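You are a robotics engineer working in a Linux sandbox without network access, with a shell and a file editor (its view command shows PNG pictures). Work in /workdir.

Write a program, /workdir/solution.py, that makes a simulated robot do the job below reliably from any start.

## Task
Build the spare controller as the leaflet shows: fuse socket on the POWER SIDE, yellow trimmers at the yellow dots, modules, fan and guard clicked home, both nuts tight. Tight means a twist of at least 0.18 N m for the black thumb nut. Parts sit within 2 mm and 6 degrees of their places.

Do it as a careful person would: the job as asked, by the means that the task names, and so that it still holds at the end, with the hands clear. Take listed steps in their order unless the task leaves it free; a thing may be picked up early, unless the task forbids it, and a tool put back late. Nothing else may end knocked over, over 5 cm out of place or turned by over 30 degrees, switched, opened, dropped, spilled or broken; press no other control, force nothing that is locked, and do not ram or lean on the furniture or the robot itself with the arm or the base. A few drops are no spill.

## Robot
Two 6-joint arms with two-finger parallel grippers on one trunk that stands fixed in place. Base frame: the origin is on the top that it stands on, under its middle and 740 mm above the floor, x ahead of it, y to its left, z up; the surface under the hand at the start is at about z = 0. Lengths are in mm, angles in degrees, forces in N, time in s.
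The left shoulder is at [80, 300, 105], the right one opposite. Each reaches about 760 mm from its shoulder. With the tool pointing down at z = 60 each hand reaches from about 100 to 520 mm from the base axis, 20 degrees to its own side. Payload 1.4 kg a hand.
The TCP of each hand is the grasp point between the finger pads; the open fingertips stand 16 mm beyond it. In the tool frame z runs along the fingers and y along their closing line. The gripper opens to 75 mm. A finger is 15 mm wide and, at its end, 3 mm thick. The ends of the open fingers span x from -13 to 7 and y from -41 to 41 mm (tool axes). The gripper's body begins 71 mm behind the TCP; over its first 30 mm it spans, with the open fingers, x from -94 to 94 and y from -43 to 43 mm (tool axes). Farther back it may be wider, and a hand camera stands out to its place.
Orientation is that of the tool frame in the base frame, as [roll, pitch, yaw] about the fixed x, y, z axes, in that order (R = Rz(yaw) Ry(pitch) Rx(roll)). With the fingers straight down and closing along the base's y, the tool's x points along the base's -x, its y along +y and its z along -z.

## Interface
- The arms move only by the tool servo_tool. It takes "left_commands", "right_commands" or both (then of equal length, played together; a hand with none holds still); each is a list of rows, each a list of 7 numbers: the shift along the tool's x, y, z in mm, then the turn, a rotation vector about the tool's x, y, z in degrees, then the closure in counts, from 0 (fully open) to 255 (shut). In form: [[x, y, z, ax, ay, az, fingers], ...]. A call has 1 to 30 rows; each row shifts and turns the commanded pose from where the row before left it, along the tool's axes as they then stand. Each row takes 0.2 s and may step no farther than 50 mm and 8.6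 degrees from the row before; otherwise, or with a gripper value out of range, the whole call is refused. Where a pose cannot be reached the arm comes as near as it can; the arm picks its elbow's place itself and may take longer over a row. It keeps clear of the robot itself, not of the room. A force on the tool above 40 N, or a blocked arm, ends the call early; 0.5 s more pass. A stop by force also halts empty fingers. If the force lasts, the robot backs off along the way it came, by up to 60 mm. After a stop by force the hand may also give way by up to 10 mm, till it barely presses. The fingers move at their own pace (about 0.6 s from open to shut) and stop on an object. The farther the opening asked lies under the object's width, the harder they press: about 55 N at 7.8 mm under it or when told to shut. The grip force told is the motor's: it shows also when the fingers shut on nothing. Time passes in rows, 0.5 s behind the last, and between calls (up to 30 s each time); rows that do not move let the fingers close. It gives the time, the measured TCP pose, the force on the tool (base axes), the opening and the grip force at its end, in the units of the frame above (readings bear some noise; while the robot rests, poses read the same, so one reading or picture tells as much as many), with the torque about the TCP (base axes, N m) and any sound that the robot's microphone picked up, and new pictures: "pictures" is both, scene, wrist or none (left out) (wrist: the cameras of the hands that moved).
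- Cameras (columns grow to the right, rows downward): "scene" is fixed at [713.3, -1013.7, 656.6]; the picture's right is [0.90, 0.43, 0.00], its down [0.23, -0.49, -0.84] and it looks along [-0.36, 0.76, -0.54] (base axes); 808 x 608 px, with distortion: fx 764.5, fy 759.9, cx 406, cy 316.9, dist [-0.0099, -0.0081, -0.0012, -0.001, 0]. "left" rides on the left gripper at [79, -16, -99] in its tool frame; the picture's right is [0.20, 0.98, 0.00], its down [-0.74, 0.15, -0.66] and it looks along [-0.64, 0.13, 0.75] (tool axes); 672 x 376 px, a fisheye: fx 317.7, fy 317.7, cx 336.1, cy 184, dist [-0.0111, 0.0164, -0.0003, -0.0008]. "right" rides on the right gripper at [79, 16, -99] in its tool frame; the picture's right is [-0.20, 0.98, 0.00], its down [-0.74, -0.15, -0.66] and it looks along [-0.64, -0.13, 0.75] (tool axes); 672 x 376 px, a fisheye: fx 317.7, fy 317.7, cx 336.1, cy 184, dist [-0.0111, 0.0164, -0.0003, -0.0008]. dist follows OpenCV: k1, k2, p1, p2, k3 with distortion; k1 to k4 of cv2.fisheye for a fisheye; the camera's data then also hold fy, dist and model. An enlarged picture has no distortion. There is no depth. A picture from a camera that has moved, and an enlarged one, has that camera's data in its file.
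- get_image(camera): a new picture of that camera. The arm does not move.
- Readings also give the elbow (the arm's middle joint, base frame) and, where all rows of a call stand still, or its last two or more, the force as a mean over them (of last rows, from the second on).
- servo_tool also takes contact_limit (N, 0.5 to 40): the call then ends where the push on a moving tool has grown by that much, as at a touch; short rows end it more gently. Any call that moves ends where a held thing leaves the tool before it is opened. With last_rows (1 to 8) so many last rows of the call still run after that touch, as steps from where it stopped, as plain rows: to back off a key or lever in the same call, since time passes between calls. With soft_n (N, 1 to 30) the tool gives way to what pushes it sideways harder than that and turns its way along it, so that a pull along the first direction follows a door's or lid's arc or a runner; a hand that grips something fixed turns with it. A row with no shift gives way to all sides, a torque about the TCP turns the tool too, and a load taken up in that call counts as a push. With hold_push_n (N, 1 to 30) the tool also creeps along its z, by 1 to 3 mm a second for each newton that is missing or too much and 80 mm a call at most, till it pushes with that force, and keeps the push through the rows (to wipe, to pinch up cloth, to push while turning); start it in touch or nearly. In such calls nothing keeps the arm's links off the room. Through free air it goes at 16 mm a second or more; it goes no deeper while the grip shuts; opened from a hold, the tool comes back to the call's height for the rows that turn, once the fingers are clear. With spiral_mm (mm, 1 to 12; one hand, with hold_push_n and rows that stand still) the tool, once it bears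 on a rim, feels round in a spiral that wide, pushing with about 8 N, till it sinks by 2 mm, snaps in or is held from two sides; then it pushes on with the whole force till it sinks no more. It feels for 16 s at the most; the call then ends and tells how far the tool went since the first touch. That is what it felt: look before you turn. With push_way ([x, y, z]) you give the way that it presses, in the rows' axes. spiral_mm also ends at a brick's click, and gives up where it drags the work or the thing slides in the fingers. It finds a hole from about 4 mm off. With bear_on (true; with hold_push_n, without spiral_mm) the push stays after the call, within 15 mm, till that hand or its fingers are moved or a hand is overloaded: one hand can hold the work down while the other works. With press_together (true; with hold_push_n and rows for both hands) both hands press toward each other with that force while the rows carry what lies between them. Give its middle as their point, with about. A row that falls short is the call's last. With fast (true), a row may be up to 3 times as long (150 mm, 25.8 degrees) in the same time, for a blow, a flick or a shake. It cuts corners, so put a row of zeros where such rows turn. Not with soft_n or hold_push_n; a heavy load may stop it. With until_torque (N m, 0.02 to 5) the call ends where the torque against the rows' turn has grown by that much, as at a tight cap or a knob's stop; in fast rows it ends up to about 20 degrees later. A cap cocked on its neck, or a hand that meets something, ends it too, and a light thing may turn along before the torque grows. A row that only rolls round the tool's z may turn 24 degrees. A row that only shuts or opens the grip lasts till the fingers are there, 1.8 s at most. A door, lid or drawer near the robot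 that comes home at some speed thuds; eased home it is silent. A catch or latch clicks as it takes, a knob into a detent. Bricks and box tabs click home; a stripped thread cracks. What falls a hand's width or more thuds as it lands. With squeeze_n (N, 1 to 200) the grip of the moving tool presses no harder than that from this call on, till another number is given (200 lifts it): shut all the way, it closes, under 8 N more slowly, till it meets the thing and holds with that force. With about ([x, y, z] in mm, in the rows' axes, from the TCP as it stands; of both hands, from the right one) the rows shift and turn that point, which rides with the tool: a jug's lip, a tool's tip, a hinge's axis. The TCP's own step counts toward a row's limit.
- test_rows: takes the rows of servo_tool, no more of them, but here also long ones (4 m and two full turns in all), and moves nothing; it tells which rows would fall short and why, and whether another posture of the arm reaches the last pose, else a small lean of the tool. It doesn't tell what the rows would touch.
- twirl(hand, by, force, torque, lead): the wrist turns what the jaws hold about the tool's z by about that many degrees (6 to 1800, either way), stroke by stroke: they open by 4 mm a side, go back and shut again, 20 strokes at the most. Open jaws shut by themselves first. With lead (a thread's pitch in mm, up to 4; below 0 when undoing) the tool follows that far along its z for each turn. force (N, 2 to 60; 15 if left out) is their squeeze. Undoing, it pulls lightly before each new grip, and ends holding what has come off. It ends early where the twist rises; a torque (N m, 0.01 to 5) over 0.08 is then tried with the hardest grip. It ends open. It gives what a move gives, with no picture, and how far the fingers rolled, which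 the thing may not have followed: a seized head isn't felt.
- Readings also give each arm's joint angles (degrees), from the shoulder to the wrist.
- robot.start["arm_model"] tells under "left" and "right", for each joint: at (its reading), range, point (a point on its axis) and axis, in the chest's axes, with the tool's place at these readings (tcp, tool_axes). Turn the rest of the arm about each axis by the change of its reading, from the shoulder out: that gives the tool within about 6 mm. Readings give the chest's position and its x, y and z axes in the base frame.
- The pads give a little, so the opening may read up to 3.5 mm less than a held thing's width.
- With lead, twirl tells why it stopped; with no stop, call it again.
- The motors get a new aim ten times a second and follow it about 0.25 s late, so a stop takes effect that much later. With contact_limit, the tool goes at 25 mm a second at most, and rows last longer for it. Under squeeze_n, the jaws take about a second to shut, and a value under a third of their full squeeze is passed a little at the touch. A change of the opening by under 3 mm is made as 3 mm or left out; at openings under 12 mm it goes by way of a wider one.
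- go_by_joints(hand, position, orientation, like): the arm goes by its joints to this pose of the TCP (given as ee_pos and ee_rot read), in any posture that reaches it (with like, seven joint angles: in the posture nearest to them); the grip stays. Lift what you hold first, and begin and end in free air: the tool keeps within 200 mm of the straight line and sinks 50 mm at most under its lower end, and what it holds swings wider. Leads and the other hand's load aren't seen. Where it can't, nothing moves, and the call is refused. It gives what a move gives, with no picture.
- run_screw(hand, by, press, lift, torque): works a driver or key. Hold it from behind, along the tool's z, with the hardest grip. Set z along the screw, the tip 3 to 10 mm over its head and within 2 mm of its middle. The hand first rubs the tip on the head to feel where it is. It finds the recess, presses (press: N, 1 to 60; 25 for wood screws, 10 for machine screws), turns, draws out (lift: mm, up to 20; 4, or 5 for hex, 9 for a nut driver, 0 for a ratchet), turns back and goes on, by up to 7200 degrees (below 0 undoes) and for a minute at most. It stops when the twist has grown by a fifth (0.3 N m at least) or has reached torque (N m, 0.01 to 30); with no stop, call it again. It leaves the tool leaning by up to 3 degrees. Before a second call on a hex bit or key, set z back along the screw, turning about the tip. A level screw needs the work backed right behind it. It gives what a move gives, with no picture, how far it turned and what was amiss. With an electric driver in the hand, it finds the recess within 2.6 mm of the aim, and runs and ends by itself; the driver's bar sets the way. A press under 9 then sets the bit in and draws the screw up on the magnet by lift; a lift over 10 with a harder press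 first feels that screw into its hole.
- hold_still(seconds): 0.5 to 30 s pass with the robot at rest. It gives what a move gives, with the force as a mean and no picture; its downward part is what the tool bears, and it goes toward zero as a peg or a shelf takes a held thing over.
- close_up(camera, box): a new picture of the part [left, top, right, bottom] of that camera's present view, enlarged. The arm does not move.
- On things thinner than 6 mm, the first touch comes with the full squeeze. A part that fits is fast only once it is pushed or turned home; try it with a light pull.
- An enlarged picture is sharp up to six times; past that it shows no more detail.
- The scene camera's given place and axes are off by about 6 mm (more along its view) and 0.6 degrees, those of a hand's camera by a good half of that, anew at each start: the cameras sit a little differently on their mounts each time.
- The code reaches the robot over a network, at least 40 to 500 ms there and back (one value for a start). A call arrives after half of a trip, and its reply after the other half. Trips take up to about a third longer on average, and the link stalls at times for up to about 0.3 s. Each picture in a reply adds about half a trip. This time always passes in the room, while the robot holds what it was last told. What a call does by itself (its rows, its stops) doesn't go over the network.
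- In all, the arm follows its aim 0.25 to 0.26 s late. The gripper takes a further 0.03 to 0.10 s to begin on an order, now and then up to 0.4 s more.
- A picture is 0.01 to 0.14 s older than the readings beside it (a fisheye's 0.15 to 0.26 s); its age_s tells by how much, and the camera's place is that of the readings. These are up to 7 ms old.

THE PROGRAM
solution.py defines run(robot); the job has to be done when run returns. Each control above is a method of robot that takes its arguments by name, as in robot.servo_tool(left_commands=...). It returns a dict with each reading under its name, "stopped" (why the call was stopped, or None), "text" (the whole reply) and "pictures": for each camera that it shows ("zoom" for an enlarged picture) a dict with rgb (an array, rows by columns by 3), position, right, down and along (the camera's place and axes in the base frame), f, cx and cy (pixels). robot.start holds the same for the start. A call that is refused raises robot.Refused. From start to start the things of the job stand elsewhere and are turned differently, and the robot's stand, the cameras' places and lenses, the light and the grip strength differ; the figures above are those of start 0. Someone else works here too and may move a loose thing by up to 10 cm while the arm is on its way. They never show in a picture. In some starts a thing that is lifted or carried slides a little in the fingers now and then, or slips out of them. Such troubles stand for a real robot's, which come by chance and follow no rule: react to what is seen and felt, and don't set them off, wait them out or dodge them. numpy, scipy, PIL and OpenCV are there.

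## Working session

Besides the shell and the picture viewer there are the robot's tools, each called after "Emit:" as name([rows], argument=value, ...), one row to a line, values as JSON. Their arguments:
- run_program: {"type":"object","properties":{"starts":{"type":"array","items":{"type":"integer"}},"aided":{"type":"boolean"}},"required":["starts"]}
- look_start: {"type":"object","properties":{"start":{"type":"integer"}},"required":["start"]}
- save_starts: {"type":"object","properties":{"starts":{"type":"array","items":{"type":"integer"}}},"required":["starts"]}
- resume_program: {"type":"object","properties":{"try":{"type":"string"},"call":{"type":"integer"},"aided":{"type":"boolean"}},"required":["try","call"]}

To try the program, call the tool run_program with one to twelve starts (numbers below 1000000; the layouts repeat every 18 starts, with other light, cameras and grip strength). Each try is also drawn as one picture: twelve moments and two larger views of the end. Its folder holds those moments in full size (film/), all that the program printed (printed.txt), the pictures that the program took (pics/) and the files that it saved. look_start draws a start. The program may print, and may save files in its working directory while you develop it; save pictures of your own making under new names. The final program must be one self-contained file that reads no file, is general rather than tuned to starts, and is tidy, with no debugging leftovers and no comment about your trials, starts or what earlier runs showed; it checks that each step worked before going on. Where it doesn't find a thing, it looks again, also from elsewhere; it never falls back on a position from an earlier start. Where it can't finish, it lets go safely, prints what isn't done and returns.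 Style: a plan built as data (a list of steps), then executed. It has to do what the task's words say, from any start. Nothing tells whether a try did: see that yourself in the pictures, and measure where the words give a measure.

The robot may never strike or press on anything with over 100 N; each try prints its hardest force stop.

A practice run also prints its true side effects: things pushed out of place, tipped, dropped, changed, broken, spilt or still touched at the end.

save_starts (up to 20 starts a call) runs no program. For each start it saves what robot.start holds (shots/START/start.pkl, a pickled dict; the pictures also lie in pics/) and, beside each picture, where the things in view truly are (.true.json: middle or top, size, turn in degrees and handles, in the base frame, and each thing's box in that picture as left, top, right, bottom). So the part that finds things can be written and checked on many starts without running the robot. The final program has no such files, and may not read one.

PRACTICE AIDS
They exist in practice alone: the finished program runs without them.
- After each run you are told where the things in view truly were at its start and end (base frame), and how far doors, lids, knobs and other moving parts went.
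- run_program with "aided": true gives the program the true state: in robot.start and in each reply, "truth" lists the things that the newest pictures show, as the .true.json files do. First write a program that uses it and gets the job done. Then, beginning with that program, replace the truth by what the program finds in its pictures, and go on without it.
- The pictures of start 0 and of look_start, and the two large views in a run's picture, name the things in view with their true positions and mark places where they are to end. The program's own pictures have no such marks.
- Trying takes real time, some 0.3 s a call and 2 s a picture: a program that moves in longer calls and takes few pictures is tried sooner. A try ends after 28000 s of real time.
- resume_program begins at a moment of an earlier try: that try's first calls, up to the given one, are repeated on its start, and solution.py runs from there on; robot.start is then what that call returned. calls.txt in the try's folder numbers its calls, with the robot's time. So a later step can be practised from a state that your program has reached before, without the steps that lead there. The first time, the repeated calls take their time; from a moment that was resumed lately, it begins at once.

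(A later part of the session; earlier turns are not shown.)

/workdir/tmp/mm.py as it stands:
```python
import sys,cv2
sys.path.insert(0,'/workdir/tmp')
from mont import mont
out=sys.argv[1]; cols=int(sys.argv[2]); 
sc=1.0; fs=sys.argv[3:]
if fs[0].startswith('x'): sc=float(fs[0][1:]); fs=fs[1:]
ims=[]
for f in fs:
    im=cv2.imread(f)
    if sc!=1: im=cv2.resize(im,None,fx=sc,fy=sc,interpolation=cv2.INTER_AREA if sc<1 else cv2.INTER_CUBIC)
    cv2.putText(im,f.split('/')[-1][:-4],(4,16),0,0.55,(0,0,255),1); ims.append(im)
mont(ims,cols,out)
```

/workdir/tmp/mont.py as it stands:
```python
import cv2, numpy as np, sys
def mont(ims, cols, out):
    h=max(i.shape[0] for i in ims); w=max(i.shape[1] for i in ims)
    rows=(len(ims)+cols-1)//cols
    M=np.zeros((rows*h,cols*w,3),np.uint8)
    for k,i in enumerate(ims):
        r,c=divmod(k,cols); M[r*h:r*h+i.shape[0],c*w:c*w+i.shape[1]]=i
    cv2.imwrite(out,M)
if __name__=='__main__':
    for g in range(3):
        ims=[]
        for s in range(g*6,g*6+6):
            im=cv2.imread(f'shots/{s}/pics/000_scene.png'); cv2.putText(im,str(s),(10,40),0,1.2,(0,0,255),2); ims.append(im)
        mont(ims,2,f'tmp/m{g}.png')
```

View /workdir/tmp/a.png

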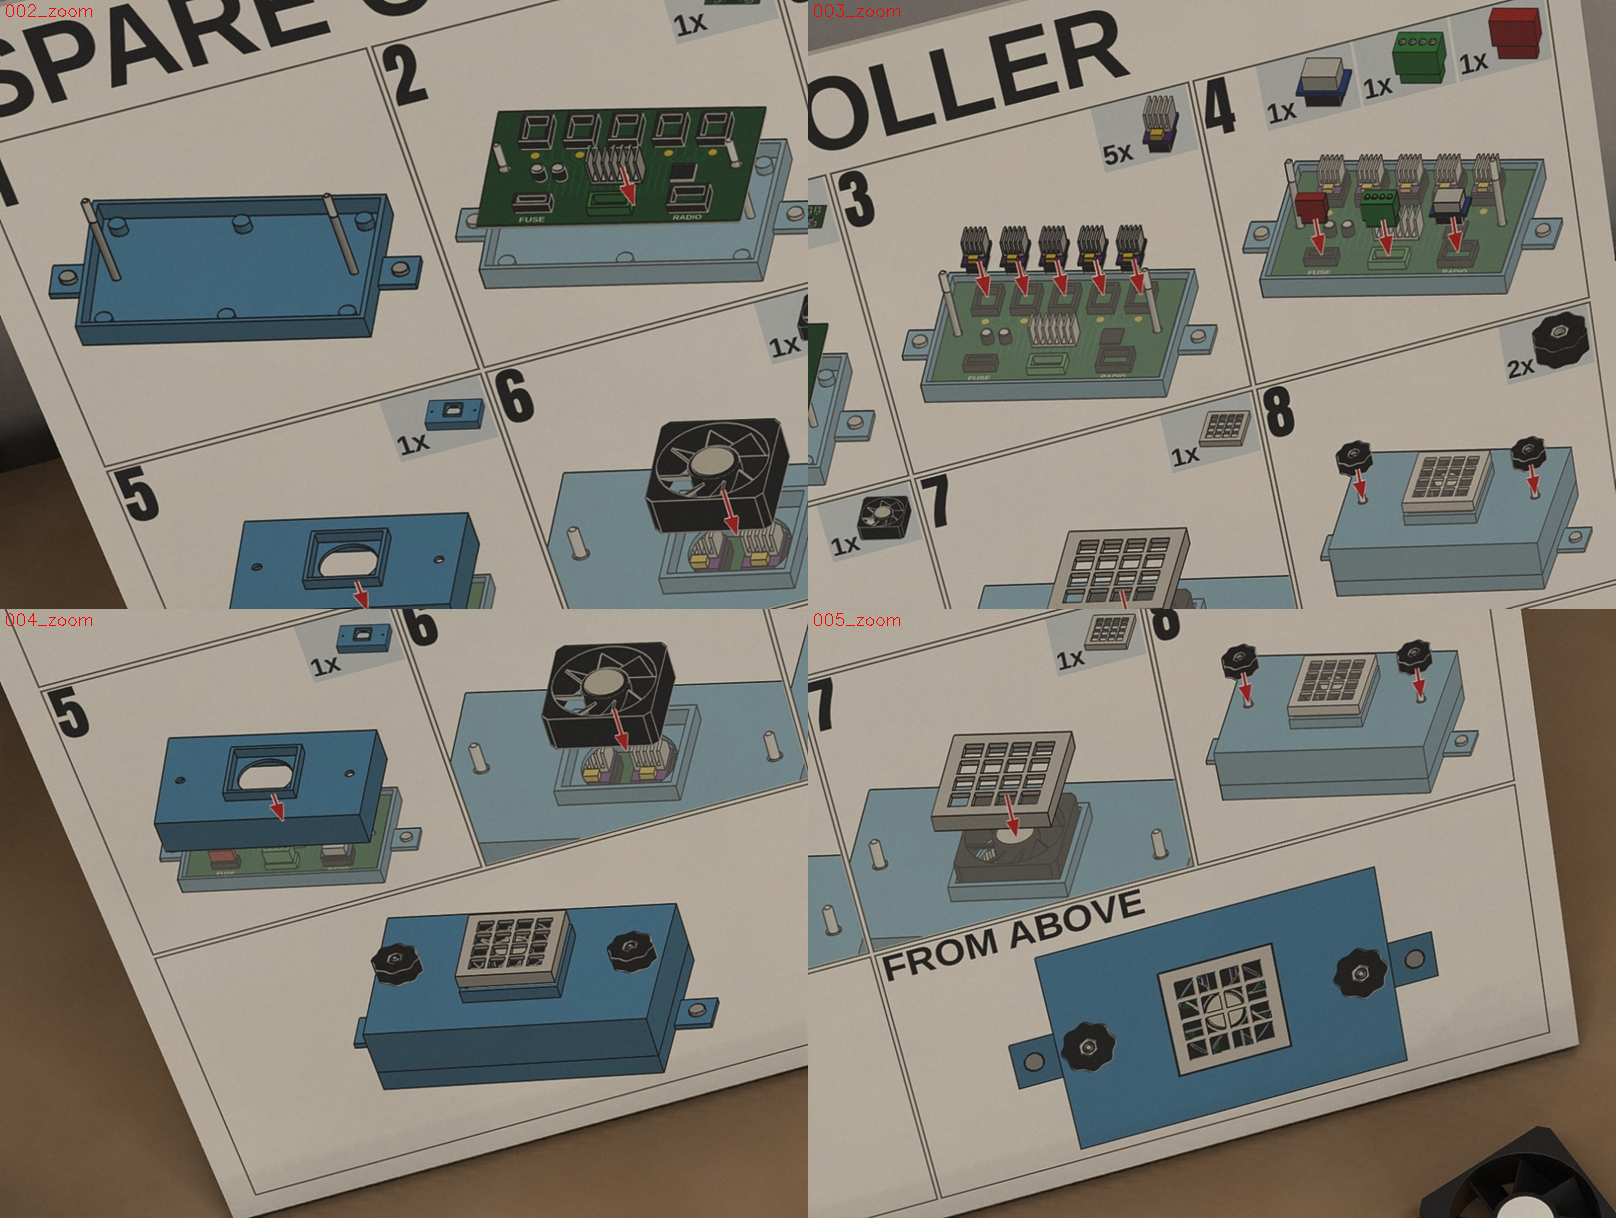

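View /workdir/tmp/b.png

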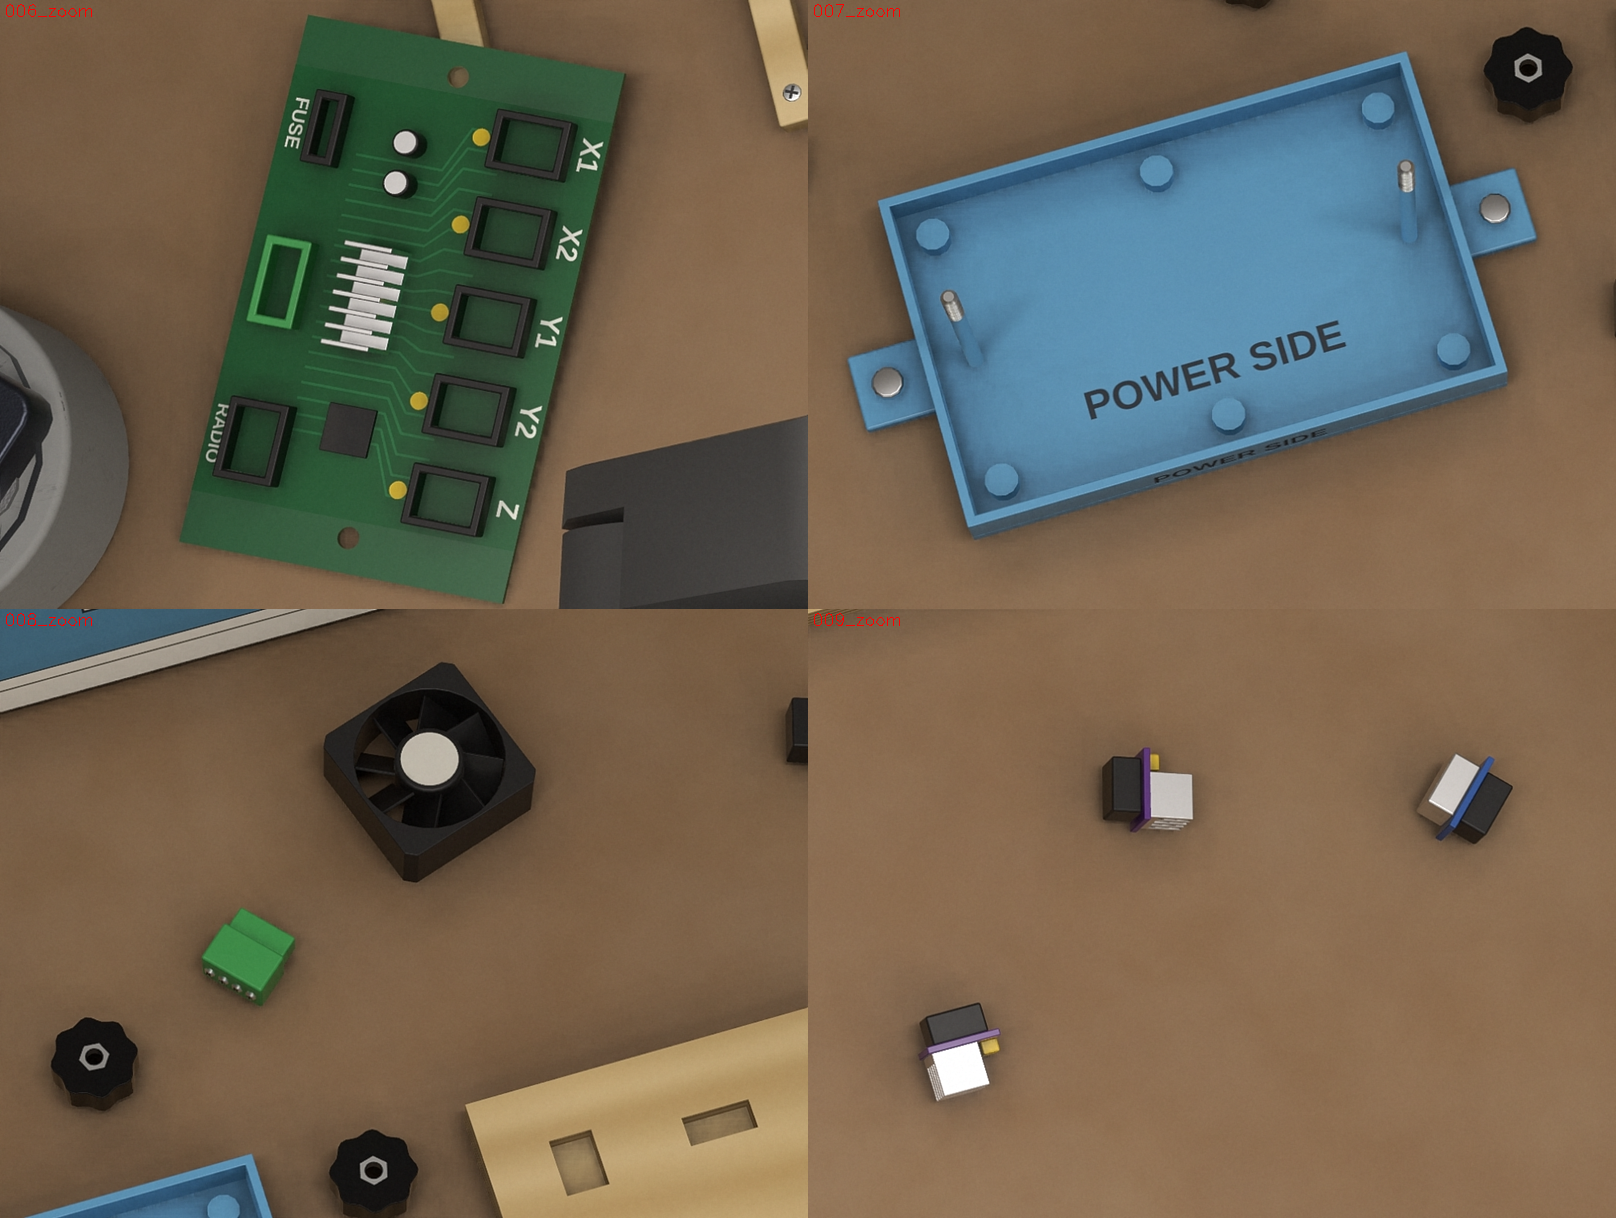

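```bash
cd /workdir
cat > solution.py <<'E'
import numpy as np, cv2, time, os, sys, pickle
from scipy.spatial.transform import Rotation as Ro
def run(robot):
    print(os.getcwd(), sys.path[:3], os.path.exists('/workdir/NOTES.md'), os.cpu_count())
    def show(tag,r,t0):
        print(tag, 't',r['time_s'], 'real %.2f'%(time.time()-t0), r['right_ee_pos'], r['right_ee_rot'], r['right_ft_force'], r['right_joint angles'], r['right_gripper_width'], r['stopped'])
    def go(tag,rows,**k):
        t0=time.time(); r=robot.servo_tool(right_commands=rows,**k); show(tag,r,t0); return r
    show('start',robot.start,time.time())
    r=go('zero',[[0,0,0,0,0,0,0]]); print(r['text']); print(r.keys())
    for i in range(3): go('zero',[[0,0,0,0,0,0,0]]*2)
    for i in range(3): go('down20',[[0,0,20,0,0,0,0]])
    go('zero',[[0,0,0,0,0,0,0]]*5)
    for i in range(8): go('x+1',[[1,0,0,0,0,0,0]])
    for i in range(10): go('x-1',[[-1,0,0,0,0,0,0]])
    for i in range(8): go('y+1',[[0,1,0,0,0,0,0]])
    for i in range(10): go('y-1',[[0,-1,0,0,0,0,0]])
    for i in range(10): go('z-1',[[0,0,-1,0,0,0,0]])
    for i in range(10): go('z+1',[[0,0,1,0,0,0,0]])
    for i in range(4): go('rz+1',[[0,0,0,0,0,1,0]])
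    for i in range(4): go('rz-1',[[0,0,0,0,0,-1,0]])
    go('long',[[0,0,0,0,0,0,0]]*30)
    t0=time.time(); r=robot.get_image(camera='right'); print('img',time.time()-t0, r['text'])
    t0=time.time(); r=robot.close_up(camera='right',box=[236,100,436,300]); print('img',time.time()-t0, r['text'], {k:(v.shape if k=='rgb' else v) for k,v in r['pictures']['zoom'].items()})
    t0=time.time(); r=robot.close_up(camera='right',box=[0,0,672,376]); print('img',time.time()-t0, r['text'], {k:(v.shape if k=='rgb' else v) for k,v in r['pictures']['zoom'].items()})
    t0=time.time(); r=robot.close_up(camera='right',box=[450,20,600,120]); print('img',time.time()-t0, r['text'], {k:(v.shape if k=='rgb' else v) for k,v in r['pictures']['zoom'].items()})
    go('close',[[0,0,0,0,0,0,255]])
    t0=time.time(); r=robot.close_up(camera='right',box=[236,100,436,250]); print('img',time.time()-t0, r['text'], {k:(v.shape if k=='rgb' else v) for k,v in r['pictures']['zoom'].items()})
    r=robot.test_rows(right_commands=[[-400,0,0,0,0,0,0]]); print(r['text'])
    t0=time.time(); r=robot.go_by_joints(hand='right',position=[350,-300,100],orientation=[180,0,180]); show('gbj',r,t0); print(r['text'])
    go('zero',[[0,0,0,0,0,0,255]]*2)
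E
```

```text
(no output)
```

Emit:
run_program(starts=[0])

```text
start 0: the program ran to its end; ended at 92 s after 82 calls; force stops 0; side effects: none; picture: runs/004_start0/film.png
truly, at the start (base frame, mm): circuit board middle [185.0, -197.0, 10.0], turned 51.0 degrees; blue hood middle [299.0, 84.0, 23.0], turned 129.0 degrees; motor driver middle [565.0, -261.0, 8.0], turned 27.0 degrees; motor driver middle [651.0, -318.0, 8.0], turned 49.0 degrees; motor driver middle [757.0, -340.0, 8.0], turned -166.0 degrees; motor driver middle [428.0, -218.0, 12.0], turned -117.0 degrees; motor driver middle [378.0, -226.0, 12.0], turned -53.0 degrees; red fuse middle [318.0, -395.0, 4.0], turned 168.0 degrees; terminal block middle [402.0, -76.0, 7.0], turned -18.0 degrees; radio module middle [385.0, -460.0, 8.0], turned 175.0 degrees; black fan middle [570.0, -146.0, 10.0], turned 113.0 degrees; white fan guard middle [644.0, -247.0, 5.0], turned 147.0 degrees; black thumb nut middle [465.0, -36.0, 8.0], turned -20.0 degrees; black thumb nut middle [393.0, -315.0, 8.0], turned 164.0 degrees; leaflet middle [611.0, 45.0, 133.0], turned -45.0 degrees; stepper motor middle [-123.0, 228.0, 36.0], turned 55.0 degrees
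truly, at the end (base frame, mm): circuit board middle [185.0, -197.0, 10.0], turned 51.0 degrees; blue hood middle [299.0, 84.0, 23.0], turned 129.0 degrees; motor driver middle [565.0, -261.0, 8.0], turned 27.0 degrees; motor driver middle [651.0, -318.0, 8.0], turned 49.0 degrees; motor driver middle [757.0, -340.0, 8.0], turned -166.0 degrees; motor driver middle [428.0, -218.0, 12.0], turned -117.0 degrees; motor driver middle [378.0, -226.0, 12.0], turned -53.0 degrees; red fuse middle [318.0, -395.0, 4.0], turned 168.0 degrees; terminal block middle [402.0, -76.0, 7.0], turned -18.0 degrees; radio module middle [385.0, -460.0, 8.0], turned 175.0 degrees; black fan middle [570.0, -146.0, 10.0], turned 113.0 degrees; white fan guard middle [644.0, -247.0, 5.0], turned 147.0 degrees; black thumb nut middle [465.0, -36.0, 8.0], turned -20.0 degrees; black thumb nut middle [393.0, -315.0, 8.0], turned 164.0 degrees; leaflet middle [611.0, 45.0, 133.0], turned -45.0 degrees; stepper motor middle [-123.0, 228.0, 36.0], turned 55.0 degrees
t has an f, cx and cy of its own {'position': array([ 321.3, -280.6,  161.6]), 'right': array([0.214 , 0.9768, 0.0012]), 'down': array([ 0.7524, -0.1656,  0.6376]), 'along': array([ 0.623 , -0.1356, -0.7704]), 'f': 981.8, 'cx': 336.3, 'cy': 278.8, 'age_s': 0.218, 'rgb': (672, 672, 3)}
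img 0.91019606590271 0.49 times; it has an f, cx and cy of its own {'position': array([ 321.3, -280.6,  161.6]), 'right': array([0.2139, 0.9768, 0.0012]), 'down': array([ 0.7524, -0.1656,  0.6376]), 'along': array([ 0.623 , -0.1356, -0.7704]), 'f': 156.7, 'cx': 335.8, 'cy': 335.8, 'age_s': 0.233, 'rgb': (672, 672, 3)}
img 0.8612561225891113 2.43 times; it has an f, cx and cy of its own {'position': array([ 321.3, -280.6,  161.6]), 'right': array([0.2139, 0.9769, 0.0012]), 'down': array([ 0.7524, -0.1656,  0.6376]), 'along': array([ 0.623 , -0.1356, -0.7704]), 'f': 771.3, 'cx': -293.7, 'cy': 718.4, 'age_s': 0.214, 'rgb': (672, 672, 3)}
close t 88.8 real 1.01 [397.0, -297.5, 60.6] [179.7, -1.5, 179.6] [-0.5, 0.9, -1.3] [0.2, 26.7, 0.0, 86.5, 68.2, 89.6, 0.6] 0.0 None
img 0.8068759441375732 3.16 times; it has an f, cx and cy of its own {'position': array([ 321.2, -281.2,  161.7]), 'right': array([2.102e-01, 9.776e-01, 9.000e-04]), 'down': array([ 0.7539, -0.1626,  0.6365]), 'along': array([ 0.6225, -0.1331, -0.7712]), 'f': 1005.4, 'cx': 336.3, 'cy': 367.3, 'age_s': 0.215, 'rgb': (672, 672, 3)}
right hand would fall short: row 1 (row 1: joint 4 at its end (1 is at the shoulder); short by 301.0 mm and 0.0 degrees; no clear posture reaches the last pose from here)
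gbj t 90.9 real 0.65 [352.7, -299.2, 99.7] [179.8, -0.1, 179.8] [1.0, -0.4, 0.7] [0.1, 14.5, 0.0, 94.0, 71.6, 89.8, 0.3] 0.0 None
time_s: 90.9
left_ee_pos: [304.2, 295.6, 133.3]
left_ee_rot: [-179.5, -1.0, 179.9]
left_ft_force: [-0.1, -0.3, 0.5]
left_moment: [-0.01, -0.01, 0.0]
left_gripper_width: 75.0
left_finger_force: 0.1
left_joint angles: [0.6, 4.4, 0.0, 98.4, 78.2, 89.5, 0.5]
left_elbow: [100.0, 300.1, 368.0]
right_ee_pos: [352.7, -299.2, 99.7]
right_ee_rot: [179.8, -0.1, 179.8]
right_ft_force: [1.0, -0.4, 0.7]
right_moment: [0.04, -0.02, -0.05]
right_gripper_width: 0.0
right_finger_force: 42.2
right_joint angles: [0.1, 14.5, 0.0, 94.0, 71.6, 89.8, 0.3]
right_elbow: [146.1, -299.9, 360.8]
chest position: [-0.1, -0.1, 104.9]
chest axes: [[1.0, 0.0, 0.0], [0.0, 1.0, 0.0], [0.0, 0.0, 1.0]]
zero t 92.2 real 0.89 [352.5, -299.1, 99.7] [179.8, -0.2, 179.8] [1.4, -0.6, 0.2] [0.1, 14.5, 0.0, 94.0, 71.7, 89.8, 0.3] 0.0 None
```

```bash
cd /workdir; cat runs/004*/printed.txt | cut -c1-420
```

```text
start t 0.0 real 0.00 [397.6, -296.1, 120.5] [179.6, -1.5, 179.8] [0.4, -0.3, 0.2] [0.4, 26.2, 0.0, 73.6, 81.7, 89.6, 0.6] 75.0 None
zero t 0.9 real 0.46 [397.6, -295.9, 120.5] [179.6, -1.5, 179.8] [-1.2, -0.3, -0.5] [0.4, 26.2, 0.0, 73.6, 81.7, 89.6, 0.6] 75.0 None
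time_s: 0.9
left_ee_pos: [304.2, 295.6, 133.3]
left_ee_rot: [-179.5, -1.0, 179.9]
left_ft_force: [-0.4, -0.4, 0.9]
left_mean force: [0.12, 0.06, -0.13]
left_moment: [-0.04, 0.02, 0.0]
left_gripper_width: 75.0
left_finger_force: 0.1
left_joint angles: [0.6, 4.4, 0.0, 98.4, 78.2, 89.5, 0.5]
left_elbow: [100.0, 300.1, 368.0]
right_ee_pos: [397.6, -295.9, 120.5]
right_ee_rot: [179.6, -1.5, 179.8]
right_ft_force: [-1.2, -0.3, -0.5]
right_mean force: [0.24, 0.07, 0.02]
right_moment: [0.04, -0.01, 0.01]
right_gripper_width: 75.0
right_finger_force: 0.1
right_joint angles: [0.4, 26.2, 0.0, 73.6, 81.7, 89.6, 0.6]
right_elbow: [196.0, -299.0, 342.0]
right joints allow a turn about the tool's z of: [120.0, -120.0]
chest position: [-0.1, -0.1, 104.9]
chest axes: [[1.0, 0.0, 0.0], [0.0, 1.0, 0.0], [0.0, 0.0, 1.0]]
dict_keys(['stopped', 'text', 'time_s', 'left_ee_pos', 'left_ee_rot', 'left_ft_force', 'left_mean force', 'left_moment', 'left_gripper_width', 'left_finger_force', 'left_joint angles', 'left_elbow', 'right_ee_pos', 'right_ee_rot', 'right_ft_force', 'right_mean force', 'right_moment', 'right_gripper_width', 'right_finger_force', 'right_joint angles', 'right_elbow', "right joints allow a turn about the tool's z of", 'c
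zero t 2.2 real 0.57 [397.6, -295.9, 120.5] [179.6, -1.5, 179.8] [-0.4, 0.2, 0.1] [0.4, 26.2, 0.0, 73.6, 81.7, 89.6, 0.6] 75.0 None
zero t 3.5 real 0.56 [397.6, -295.9, 120.5] [179.6, -1.5, 179.8] [-0.9, 0.7, 0.1] [0.4, 26.2, 0.0, 73.6, 81.7, 89.6, 0.6] 75.0 None
zero t 4.7 real 0.58 [397.6, -295.9, 120.5] [179.6, -1.5, 179.8] [0.6, 0.0, -0.8] [0.4, 26.2, 0.0, 73.6, 81.7, 89.6, 0.6] 75.0 None
down20 t 5.8 real 0.50 [396.7, -295.8, 99.3] [179.6, -1.9, 179.8] [1.6, -0.5, 1.2] [0.4, 26.2, 0.0, 78.4, 77.3, 89.6, 0.6] 75.0 None
down20 t 6.9 real 0.77 [396.7, -295.9, 79.7] [179.6, -1.8, 179.8] [-0.6, -0.5, 0.4] [0.4, 26.3, 0.0, 82.8, 72.7, 89.6, 0.6] 75.0 None
down20 t 7.9 real 0.50 [397.2, -295.8, 62.6] [179.6, -1.2, 179.8] [0.3, 1.1, 0.9] [0.4, 26.3, 0.0, 86.5, 68.4, 89.6, 0.6] 75.0 None
zero t 9.8 real 0.80 [396.9, -295.6, 62.6] [179.6, -1.3, 179.9] [1.3, -0.8, 0.1] [0.5, 26.3, 0.0, 86.5, 68.4, 89.6, 0.6] 75.0 None
x+1 t 10.9 real 0.50 [395.2, -295.6, 60.9] [179.6, -1.6, 179.8] [1.1, 0.0, -0.5] [0.5, 26.3, 0.0, 86.9, 68.3, 89.6, 0.6] 75.0 None
x+1 t 12.0 real 0.74 [394.4, -296.0, 60.3] [179.6, -1.7, 179.8] [1.9, 0.7, 0.9] [0.4, 26.3, 0.0, 87.2, 68.2, 89.6, 0.6] 75.0 None
x+1 t 13.0 real 0.51 [393.0, -295.8, 59.1] [179.6, -2.0, 179.8] [2.0, -0.2, 0.6] [0.5, 26.3, 0.0, 87.5, 68.1, 89.6, 0.6] 75.0 None
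x+1 t 14.1 real 0.51 [393.0, -295.8, 59.1] [179.6, -2.0, 179.8] [1.1, -0.3, -0.2] [0.5, 26.3, 0.0, 87.5, 68.2, 89.6, 0.6] 75.0 None
x+1 t 15.2 real 0.51 [391.3, -295.7, 57.8] [179.6, -2.2, 179.8] [1.5, 0.2, -0.6] [0.5, 26.2, 0.0, 88.0, 68.0, 89.6, 0.6] 75.0 None
x+1 t 16.2 real 0.50 [389.9, -295.9, 56.9] [179.6, -2.2, 179.8] [2.1, 0.5, 0.3] [0.4, 25.9, 0.0, 88.6, 67.7, 89.6, 0.6] 75.0 None
x+1 t 17.3 real 0.74 [389.8, -296.0, 57.0] [179.6, -2.2, 179.8] [1.3, 0.3, 0.3] [0.4, 25.8, 0.0, 88.6, 67.7, 89.6, 0.6] 75.0 None
x+1 t 18.4 real 0.50 [388.4, -295.7, 57.7] [179.6, -2.1, 179.9] [2.0, 0.0, -0.5] [0.5, 25.5, 0.0, 89.0, 67.6, 89.6, 0.6] 75.0 None
x-1 t 19.4 real 0.50 [388.4, -295.6, 57.6] [179.6, -2.1, 179.9] [1.7, 0.2, -0.7] [0.5, 25.5, 0.0, 89.0, 67.6, 89.6, 0.6] 75.0 None
x-1 t 20.5 real 0.49 [388.3, -296.1, 57.7] [179.6, -2.2, 179.8] [0.9, -0.1, -0.3] [0.4, 25.5, 0.0, 89.0, 67.6, 89.6, 0.6] 75.0 None
x-1 t 21.6 real 0.49 [389.3, -295.8, 58.4] [179.6, -2.0, 179.8] [-0.9, 0.1, 0.5] [0.5, 25.5, 0.0, 88.8, 67.6, 89.6, 0.6] 75.0 None
x-1 t 22.6 real 0.74 [389.4, -295.8, 58.4] [179.6, -2.0, 179.8] [-0.8, -0.2, -0.8] [0.5, 25.5, 0.0, 88.8, 67.6, 89.6, 0.6] 75.0 None
x-1 t 23.7 real 0.49 [391.7, -295.7, 59.9] [179.6, -1.5, 179.8] [-2.1, 0.3, -0.7] [0.5, 25.5, 0.0, 88.4, 67.6, 89.6, 0.6] 75.0 None
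x-1 t 24.8 real 0.52 [393.4, -296.3, 60.7] [179.6, -1.2, 179.8] [-2.7, -0.3, -0.6] [0.4, 25.6, 0.0, 88.0, 67.7, 89.6, 0.6] 75.0 None
x-1 t 25.8 real 0.55 [395.0, -296.0, 61.2] [179.6, -1.1, 179.8] [-1.7, -0.4, -0.5] [0.4, 25.9, 0.0, 87.5, 67.8, 89.6, 0.6] 75.0 None
x-1 t 26.9 real 0.55 [395.4, -295.7, 61.5] [179.6, -1.1, 179.8] [-1.6, -0.2, -0.2] [0.5, 25.9, 0.0, 87.3, 67.8, 89.6, 0.6] 75.0 None
x-1 t 27.9 real 0.86 [396.5, -296.1, 61.7] [179.6, -1.1, 179.8] [-1.9, -0.2, -0.5] [0.4, 26.1, 0.0, 87.0, 68.0, 89.6, 0.6] 75.0 None
x-1 t 29.0 real 0.63 [397.8, -296.1, 60.6] [179.6, -1.2, 179.8] [-0.9, -0.3, 0.0] [0.4, 26.5, 0.0, 86.6, 68.0, 89.6, 0.6] 75.0 None
y+1 t 30.1 real 0.58 [398.0, -295.3, 61.0] [179.6, -1.1, 179.9] [-2.8, 1.0, -0.5] [0.5, 26.5, 0.0, 86.6, 68.0, 89.6, 0.6] 75.0 None
y+1 t 31.1 real 0.59 [398.1, -295.2, 61.1] [179.6, -1.1, 179.9] [-0.2, 0.3, -0.4] [0.6, 26.5, 0.0, 86.6, 68.0, 89.6, 0.6] 75.0 None
y+1 t 32.2 real 0.63 [397.9, -294.3, 60.7] [179.6, -1.1, 179.9] [-0.9, -0.4, -0.9] [0.7, 26.5, 0.0, 86.6, 68.0, 89.6, 0.8] 75.0 None
y+1 t 33.3 real 0.83 [398.2, -293.5, 60.9] [179.6, -1.1, 179.9] [-0.8, -0.2, -0.9] [0.8, 26.5, 0.0, 86.6, 68.0, 89.6, 0.9] 75.0 None
y+1 t 34.3 real 0.61 [398.2, -291.9, 61.0] [179.6, -1.1, 179.9] [-0.5, -0.2, 1.1] [1.0, 26.5, 0.0, 86.6, 68.0, 89.6, 1.1] 75.0 None
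y+1 t 35.4 real 0.60 [398.0, -290.9, 60.9] [179.6, -1.1, 179.9] [-1.6, 0.0, -0.3] [1.2, 26.5, 0.0, 86.6, 68.0, 89.6, 1.3] 75.0 None
y+1 t 36.5 real 0.52 [398.0, -289.5, 60.8] [179.6, -1.1, 179.9] [-2.0, -0.9, 0.3] [1.3, 26.5, 0.0, 86.6, 68.0, 89.6, 1.4] 75.0 None
y+1 t 37.5 real 0.60 [398.2, -288.0, 61.1] [179.6, -1.1, 179.9] [-1.0, -0.2, 0.2] [1.6, 26.5, 0.0, 86.5, 68.0, 89.6, 1.7] 75.0 None
y-1 t 38.6 real 0.84 [398.2, -288.4, 61.0] [179.6, -1.1, 179.9] [-1.9, 0.0, 0.0] [1.5, 26.6, 0.0, 86.5, 68.0, 89.6, 1.6] 75.0 None
y-1 t 39.7 real 0.60 [398.0, -289.3, 60.8] [179.6, -1.1, 179.8] [-2.5, 0.0, -0.1] [1.4, 26.6, 0.0, 86.5, 68.1, 89.6, 1.6] 75.0 None
y-1 t 40.7 real 0.55 [398.1, -289.7, 60.9] [179.6, -1.1, 179.8] [-1.2, 1.1, -1.4] [1.4, 26.6, 0.0, 86.5, 68.0, 89.6, 1.6] 75.0 None
y-1 t 41.8 real 0.63 [398.3, -290.2, 60.8] [179.6, -1.2, 179.7] [-2.7, -0.2, -0.8] [1.3, 26.6, 0.0, 86.4, 68.1, 89.6, 1.6] 75.0 None
y-1 t 42.9 real 0.64 [398.4, -290.7, 61.1] [179.6, -1.1, 179.7] [-1.7, 0.6, -0.7] [1.2, 26.6, 0.0, 86.4, 68.1, 89.6, 1.5] 75.0 None
y-1 t 44.0 real 0.79 [398.5, -292.2, 61.2] [179.6, -1.1, 179.7] [0.4, 0.2, 0.1] [1.0, 26.6, 0.0, 86.4, 68.1, 89.6, 1.3] 75.0 None
y-1 t 45.0 real 0.54 [398.5, -293.2, 61.2] [179.6, -1.1, 179.6] [-0.7, 0.8, 0.0] [0.8, 26.6, 0.0, 86.4, 68.1, 89.6, 1.2] 75.0 None
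y-1 t 46.1 real 0.55 [398.3, -294.8, 61.2] [179.6, -1.2, 179.6] [-0.3, 0.5, -0.8] [0.6, 26.6, 0.0, 86.4, 68.1, 89.6, 1.0] 75.0 None
y-1 t 47.1 real 0.61 [398.7, -295.6, 61.2] [179.6, -1.1, 179.6] [-0.5, 0.4, 0.5] [0.5, 26.6, 0.0, 86.4, 68.1, 89.6, 0.9] 75.0 None
y-1 t 48.2 real 0.60 [398.6, -297.0, 61.2] [179.6, -1.1, 179.6] [-0.6, 0.5, 0.3] [0.3, 26.6, 0.0, 86.4, 68.1, 89.6, 0.7] 75.0 None
z-1 t 49.3 real 0.89 [397.6, -296.8, 61.3] [179.6, -1.3, 179.6] [-1.0, 0.9, -0.4] [0.3, 26.6, 0.0, 86.4, 68.3, 89.6, 0.7] 75.0 None
z-1 t 50.3 real 0.57 [397.0, -296.7, 61.9] [179.6, -1.5, 179.6] [-0.9, -0.9, -1.2] [0.3, 26.6, 0.0, 86.3, 68.6, 89.6, 0.7] 75.0 None
z-1 t 51.4 real 0.57 [397.2, -296.6, 62.4] [179.6, -1.5, 179.6] [-1.1, -0.1, -1.4] [0.3, 26.6, 0.0, 86.2, 68.7, 89.6, 0.7] 75.0 None
z-1 t 52.5 real 0.51 [397.6, -296.5, 63.9] [179.6, -1.5, 179.6] [-1.6, -0.1, -0.1] [0.3, 26.6, 0.0, 85.8, 69.0, 89.6, 0.7] 75.0 None
z-1 t 53.5 real 0.49 [397.8, -296.6, 65.4] [179.6, -1.4, 179.6] [-1.1, 0.0, -0.5] [0.3, 26.6, 0.0, 85.4, 69.4, 89.6, 0.7] 75.0 None
z-1 t 54.6 real 0.74 [397.4, -296.7, 65.7] [179.6, -1.5, 179.6] [-1.4, 0.8, -0.5] [0.3, 26.6, 0.0, 85.4, 69.5, 89.6, 0.7] 75.0 None
z-1 t 55.7 real 0.51 [398.2, -296.5, 67.1] [179.6, -1.5, 179.6] [-2.8, -0.3, -0.4] [0.3, 26.6, 0.0, 85.1, 69.8, 89.6, 0.7] 75.0 None
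z-1 t 56.8 real 0.50 [398.1, -296.6, 67.2] [179.6, -1.5, 179.6] [-1.5, 0.3, -1.9] [0.3, 26.6, 0.0, 85.1, 69.8, 89.6, 0.7] 75.0 None
z-1 t 57.8 real 0.53 [397.4, -297.1, 68.2] [179.7, -1.7, 179.6] [-4.2, 0.9, -1.2] [0.2, 26.6, 0.0, 84.9, 70.2, 89.6, 0.6] 75.0 None
z-1 t 58.9 real 0.52 [397.1, -296.8, 69.2] [179.6, -1.7, 179.6] [-0.7, -0.9, 0.0] [0.3, 26.6, 0.0, 84.7, 70.4, 89.6, 0.7] 75.0 None
z+1 t 60.0 real 0.77 [397.5, -297.1, 69.1] [179.6, -1.6, 179.6] [-0.8, -0.2, 0.2] [0.2, 26.6, 0.0, 84.7, 70.3, 89.6, 0.6] 75.0 None
z+1 t 61.0 real 0.52 [397.5, -297.2, 69.1] [179.6, -1.6, 179.6] [0.3, -0.3, -0.2] [0.2, 26.6, 0.0, 84.7, 70.3, 89.6, 0.6] 75.0 None
z+1 t 62.1 real 0.52 [398.4, -297.2, 68.6] [179.6, -1.4, 179.6] [0.3, -0.2, 0.0] [0.2, 26.6, 0.0, 84.7, 70.1, 89.6, 0.6] 75.0 None
z+1 t 63.1 real 0.50 [399.0, -296.8, 68.1] [179.6, -1.3, 179.7] [1.0, 0.0, 1.1] [0.3, 26.6, 0.0, 84.8, 69.8, 89.6, 0.6] 75.0 None
z+1 t 64.2 real 0.55 [398.6, -296.9, 67.5] [179.6, -1.3, 179.7] [0.9, 0.2, 0.6] [0.3, 26.6, 0.0, 85.0, 69.7, 89.6, 0.6] 75.0 None
z+1 t 65.3 real 0.75 [398.8, -297.1, 66.0] [179.6, -1.3, 179.6] [-0.1, 0.0, 1.5] [0.2, 26.6, 0.0, 85.2, 69.4, 89.6, 0.6] 75.0 None
z+1 t 66.3 real 0.58 [398.5, -296.9, 65.3] [179.6, -1.3, 179.7] [-0.2, 0.7, 0.8] [0.2, 26.6, 0.0, 85.4, 69.2, 89.6, 0.6] 75.0 None
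z+1 t 67.4 real 1.43 [399.3, -297.2, 65.0] [179.6, -1.2, 179.6] [2.2, -0.1, 0.5] [0.2, 26.6, 0.0, 85.4, 69.1, 89.6, 0.6] 75.0 None
z+1 t 68.5 real 0.50 [399.0, -297.4, 63.7] [179.6, -1.2, 179.6] [0.5, -0.3, 1.0] [0.2, 26.6, 0.0, 85.8, 68.7, 89.6, 0.5] 75.0 None
z+1 t 69.5 real 0.49 [399.0, -297.2, 62.6] [179.6, -1.2, 179.7] [0.7, -0.3, 0.3] [0.2, 26.7, 0.0, 86.0, 68.5, 89.6, 0.6] 75.0 None
rz+1 t 70.6 real 0.89 [398.8, -296.8, 62.6] [179.7, -1.2, 178.9] [-1.0, -0.3, -0.1] [0.2, 26.7, 0.0, 86.0, 68.5, 89.7, 1.3] 75.0 None
rz+1 t 71.7 real 0.56 [398.6, -296.8, 62.6] [179.7, -1.3, 178.4] [-1.6, 0.3, 0.5] [0.1, 26.7, 0.0, 86.0, 68.6, 89.7, 1.7] 75.0 None
rz+1 t 72.7 real 0.56 [398.3, -296.2, 61.0] [179.7, -1.2, 177.2] [-1.3, -0.7, -0.2] [0.1, 26.7, 0.0, 86.3, 68.2, 89.7, 2.9] 75.0 None
rz+1 t 73.8 real 0.55 [398.2, -296.0, 61.1] [179.8, -1.3, 176.1] [-0.6, -0.5, -0.4] [0.0, 26.7, 0.0, 86.4, 68.2, 89.7, 3.9] 75.0 None
rz-1 t 74.9 real 0.58 [398.7, -296.3, 61.0] [179.7, -1.1, 176.6] [1.2, -0.1, 0.4] [0.0, 26.7, 0.0, 86.4, 68.1, 89.6, 3.4] 75.0 None
rz-1 t 75.9 real 0.80 [398.4, -296.5, 61.0] [179.7, -1.2, 177.5] [0.2, 0.0, 0.6] [0.1, 26.7, 0.0, 86.4, 68.1, 89.6, 2.5] 75.0 None
rz-1 t 77.0 real 0.58 [398.0, -297.2, 61.2] [179.7, -1.3, 178.2] [1.3, -0.1, 0.0] [0.0, 26.6, 0.0, 86.4, 68.2, 89.6, 1.9] 75.0 None
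rz-1 t 78.1 real 0.55 [397.5, -297.5, 60.7] [179.6, -1.4, 179.4] [0.1, -0.5, 0.4] [0.1, 26.7, 0.0, 86.5, 68.2, 89.6, 0.8] 75.0 None
long t 85.0 real 3.08 [397.3, -297.5, 60.7] [179.6, -1.4, 179.4] [1.1, 0.6, 0.1] [0.1, 26.7, 0.0, 86.5, 68.2, 89.6, 0.8] 75.0 None
img 1.0954811573028564 taken
img 0.9061360359191895 3.09 times; it has an f, cx and cy of its own {'position': array([ 321.3, -280.6,  161.6]), 'right': array([0.214 , 0.9768, 0.0012]), 'down': array([ 0.7524, -0.1656,  0.6376]), 'along': array([ 0.623 , -0.1356, -0.7704]), 'f': 981.8, 'cx': 336.3, 'cy': 278.8, 'age_s': 0.218, 'rgb': (672, 672, 3)}
img 0.91019606590271 0.49 times; it has an f, cx and cy of its own {'position': array([ 321.3, -280.6,  161.6]), 'right': array([0.2139, 0.9768, 0.0012]), 'down': array([ 0.7524, -0.1656,  0.6376]), 'along': array([ 0.623 , -0.1356, -0.7704]), 'f': 156.7, 'cx': 335.8, 'cy': 335.8, 'age_s': 0.233, 'rgb': (672, 672, 3)}
img 0.8612561225891113 2.43 times; it has an f, cx and cy of its own {'position': array([ 321.3, -280.6,  161.6]), 'right': array([0.2139, 0.9769, 0.0012]), 'down': array([ 0.7524, -0.1656,  0.6376]), 'along': array([ 0.623 , -0.1356, -0.7704]), 'f': 771.3, 'cx': -293.7, 'cy': 718.4, 'age_s': 0.214, 'rgb': (672, 672, 3)}
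close t 88.8 real 1.01 [397.0, -297.5, 60.6] [179.7, -1.5, 179.6] [-0.5, 0.9, -1.3] [0.2, 26.7, 0.0, 86.5, 68.2, 89.6, 0.6] 0.0 None
img 0.8068759441375732 3.16 times; it has an f, cx and cy of its own {'position': array([ 321.2, -281.2,  161.7]), 'right': array([2.102e-01, 9.776e-01, 9.000e-04]), 'down': array([ 0.7539, -0.1626,  0.6365]), 'along': array([ 0.6225, -0.1331, -0.7712]), 'f': 1005.4, 'cx': 336.3, 'cy': 367.3, 'age_s': 0.215, 'rgb': (672, 672, 3)}
right hand would fall short: row 1 (row 1: joint 4 at its end (1 is at the shoulder); short by 301.0 mm and 0.0 degrees; no clear posture reaches the last pose from here)
gbj t 90.9 real 0.65 [352.7, -299.2, 99.7] [179.8, -0.1, 179.8] [1.0, -0.4, 0.7] [0.1, 14.5, 0.0, 94.0, 71.6, 89.8, 0.3] 0.0 None
time_s: 90.9
left_ee_pos: [304.2, 295.6, 133.3]
left_ee_rot: [-179.5, -1.0, 179.9]
left_ft_force: [-0.1, -0.3, 0.5]
left_moment: [-0.01, -0.01, 0.0]
left_gripper_width: 75.0
left_finger_force: 0.1
left_joint angles: [0.6, 4.4, 0.0, 98.4, 78.2, 89.5, 0.5]
left_elbow: [100.0, 300.1, 368.0]
right_ee_pos: [352.7, -299.2, 99.7]
right_ee_rot: [179.8, -0.1, 179.8]
right_ft_force: [1.0, -0.4, 0.7]
right_moment: [0.04, -0.02, -0.05]
right_gripper_width: 0.0
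right_finger_force: 42.2
right_joint angles: [0.1, 14.5, 0.0, 94.0, 71.6, 89.8, 0.3]
right_elbow: [146.1, -299.9, 360.8]
chest position: [-0.1, -0.1, 104.9]
chest axes: [[1.0, 0.0, 0.0], [0.0, 1.0, 0.0], [0.0, 0.0, 1.0]]
zero t 92.2 real 0.89 [352.5, -299.1, 99.7] [179.8, -0.2, 179.8] [1.4, -0.6, 0.2] [0.1, 14.5, 0.0, 94.0, 71.7, 89.8, 0.3] 0.0 None
```

```bash
cd /workdir/runs/004_start0/pics; ls; python3 /workdir/tmp/mm.py /workdir/tmp/a.png 2 *zoom.png
```

```text
000_left.json
000_left.png
000_right.json
000_right.png
000_scene.json
000_scene.png
089_right.json
089_right.png
090_zoom.json
090_zoom.png
091_zoom.json
091_zoom.png
092_zoom.json
092_zoom.png
094_zoom.json
094_zoom.png
```

View /workdir/tmp/a.png

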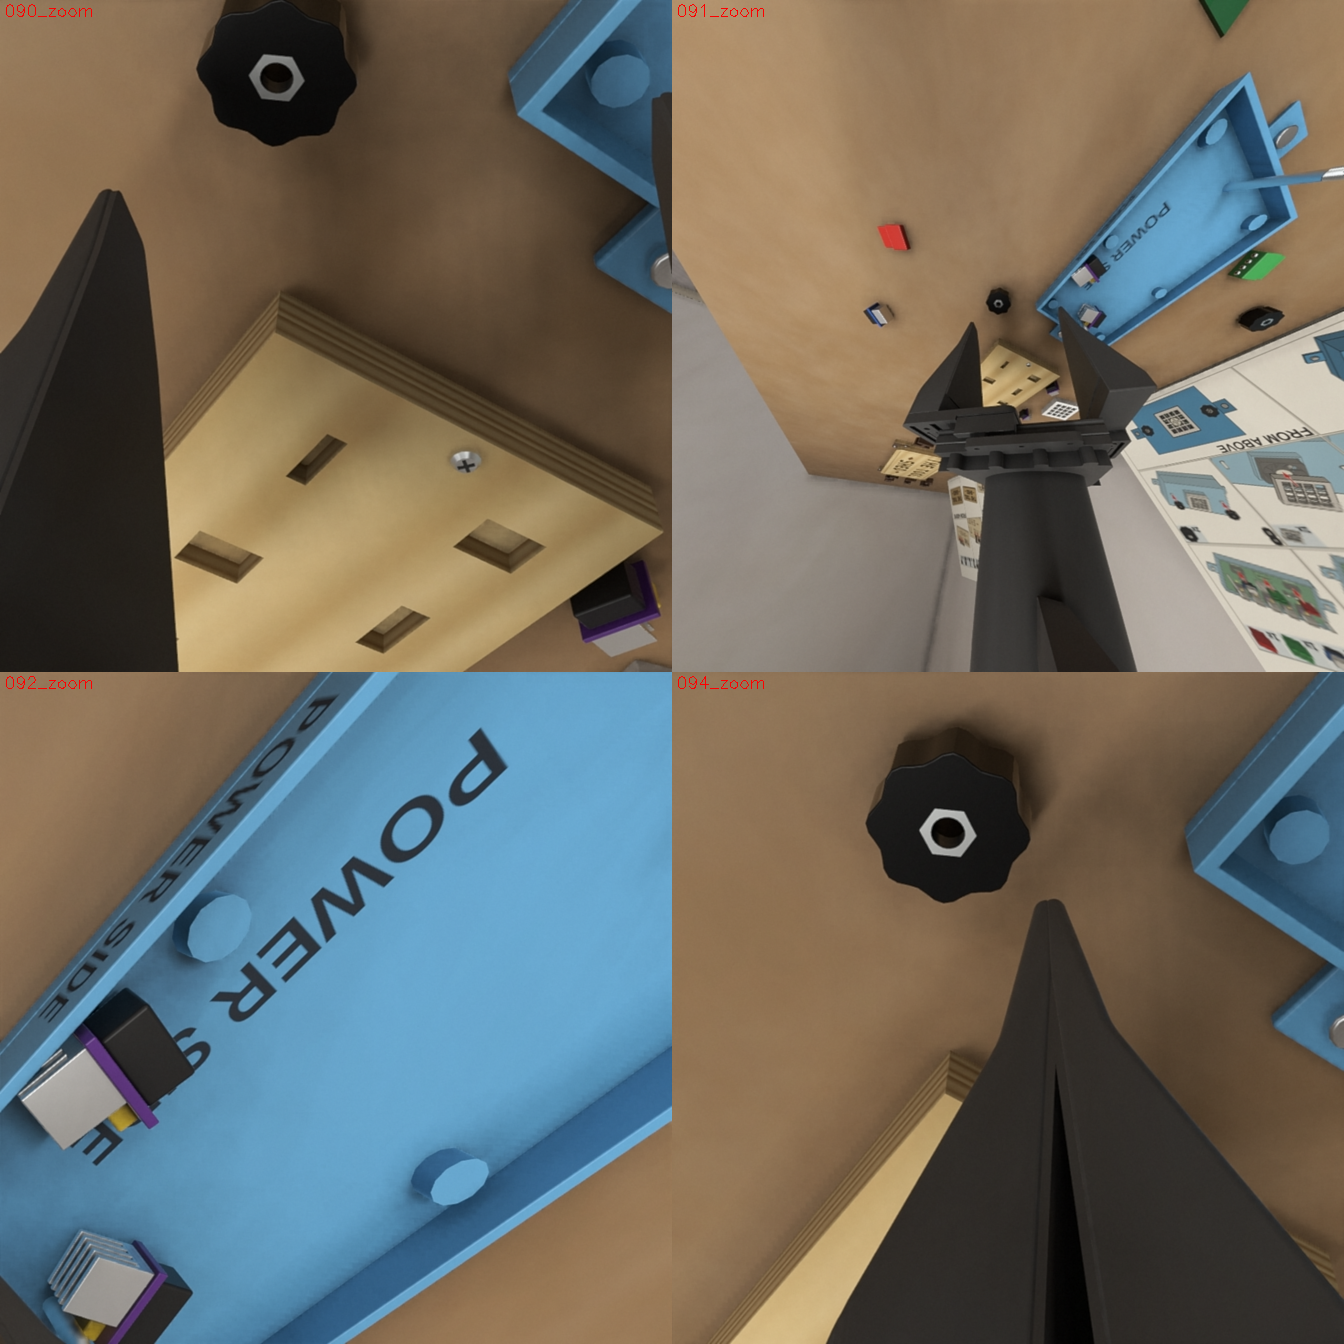

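Emit:
save_starts(starts=[18,19,36,37,1000,1001])

```text
shots/18: start.pkl, pics/000_scene.true.json, pics/000_right.true.json, pics/000_left.true.json
shots/19: start.pkl, pics/000_scene.true.json, pics/000_right.true.json, pics/000_left.true.json
shots/36: start.pkl, pics/000_scene.true.json, pics/000_right.true.json, pics/000_left.true.json
shots/37: start.pkl, pics/000_scene.true.json, pics/000_right.true.json, pics/000_left.true.json
shots/1000: start.pkl, pics/000_scene.true.json, pics/000_right.true.json, pics/000_left.true.json
shots/1001: start.pkl, pics/000_scene.true.json, pics/000_right.true.json, pics/000_left.true.json
```

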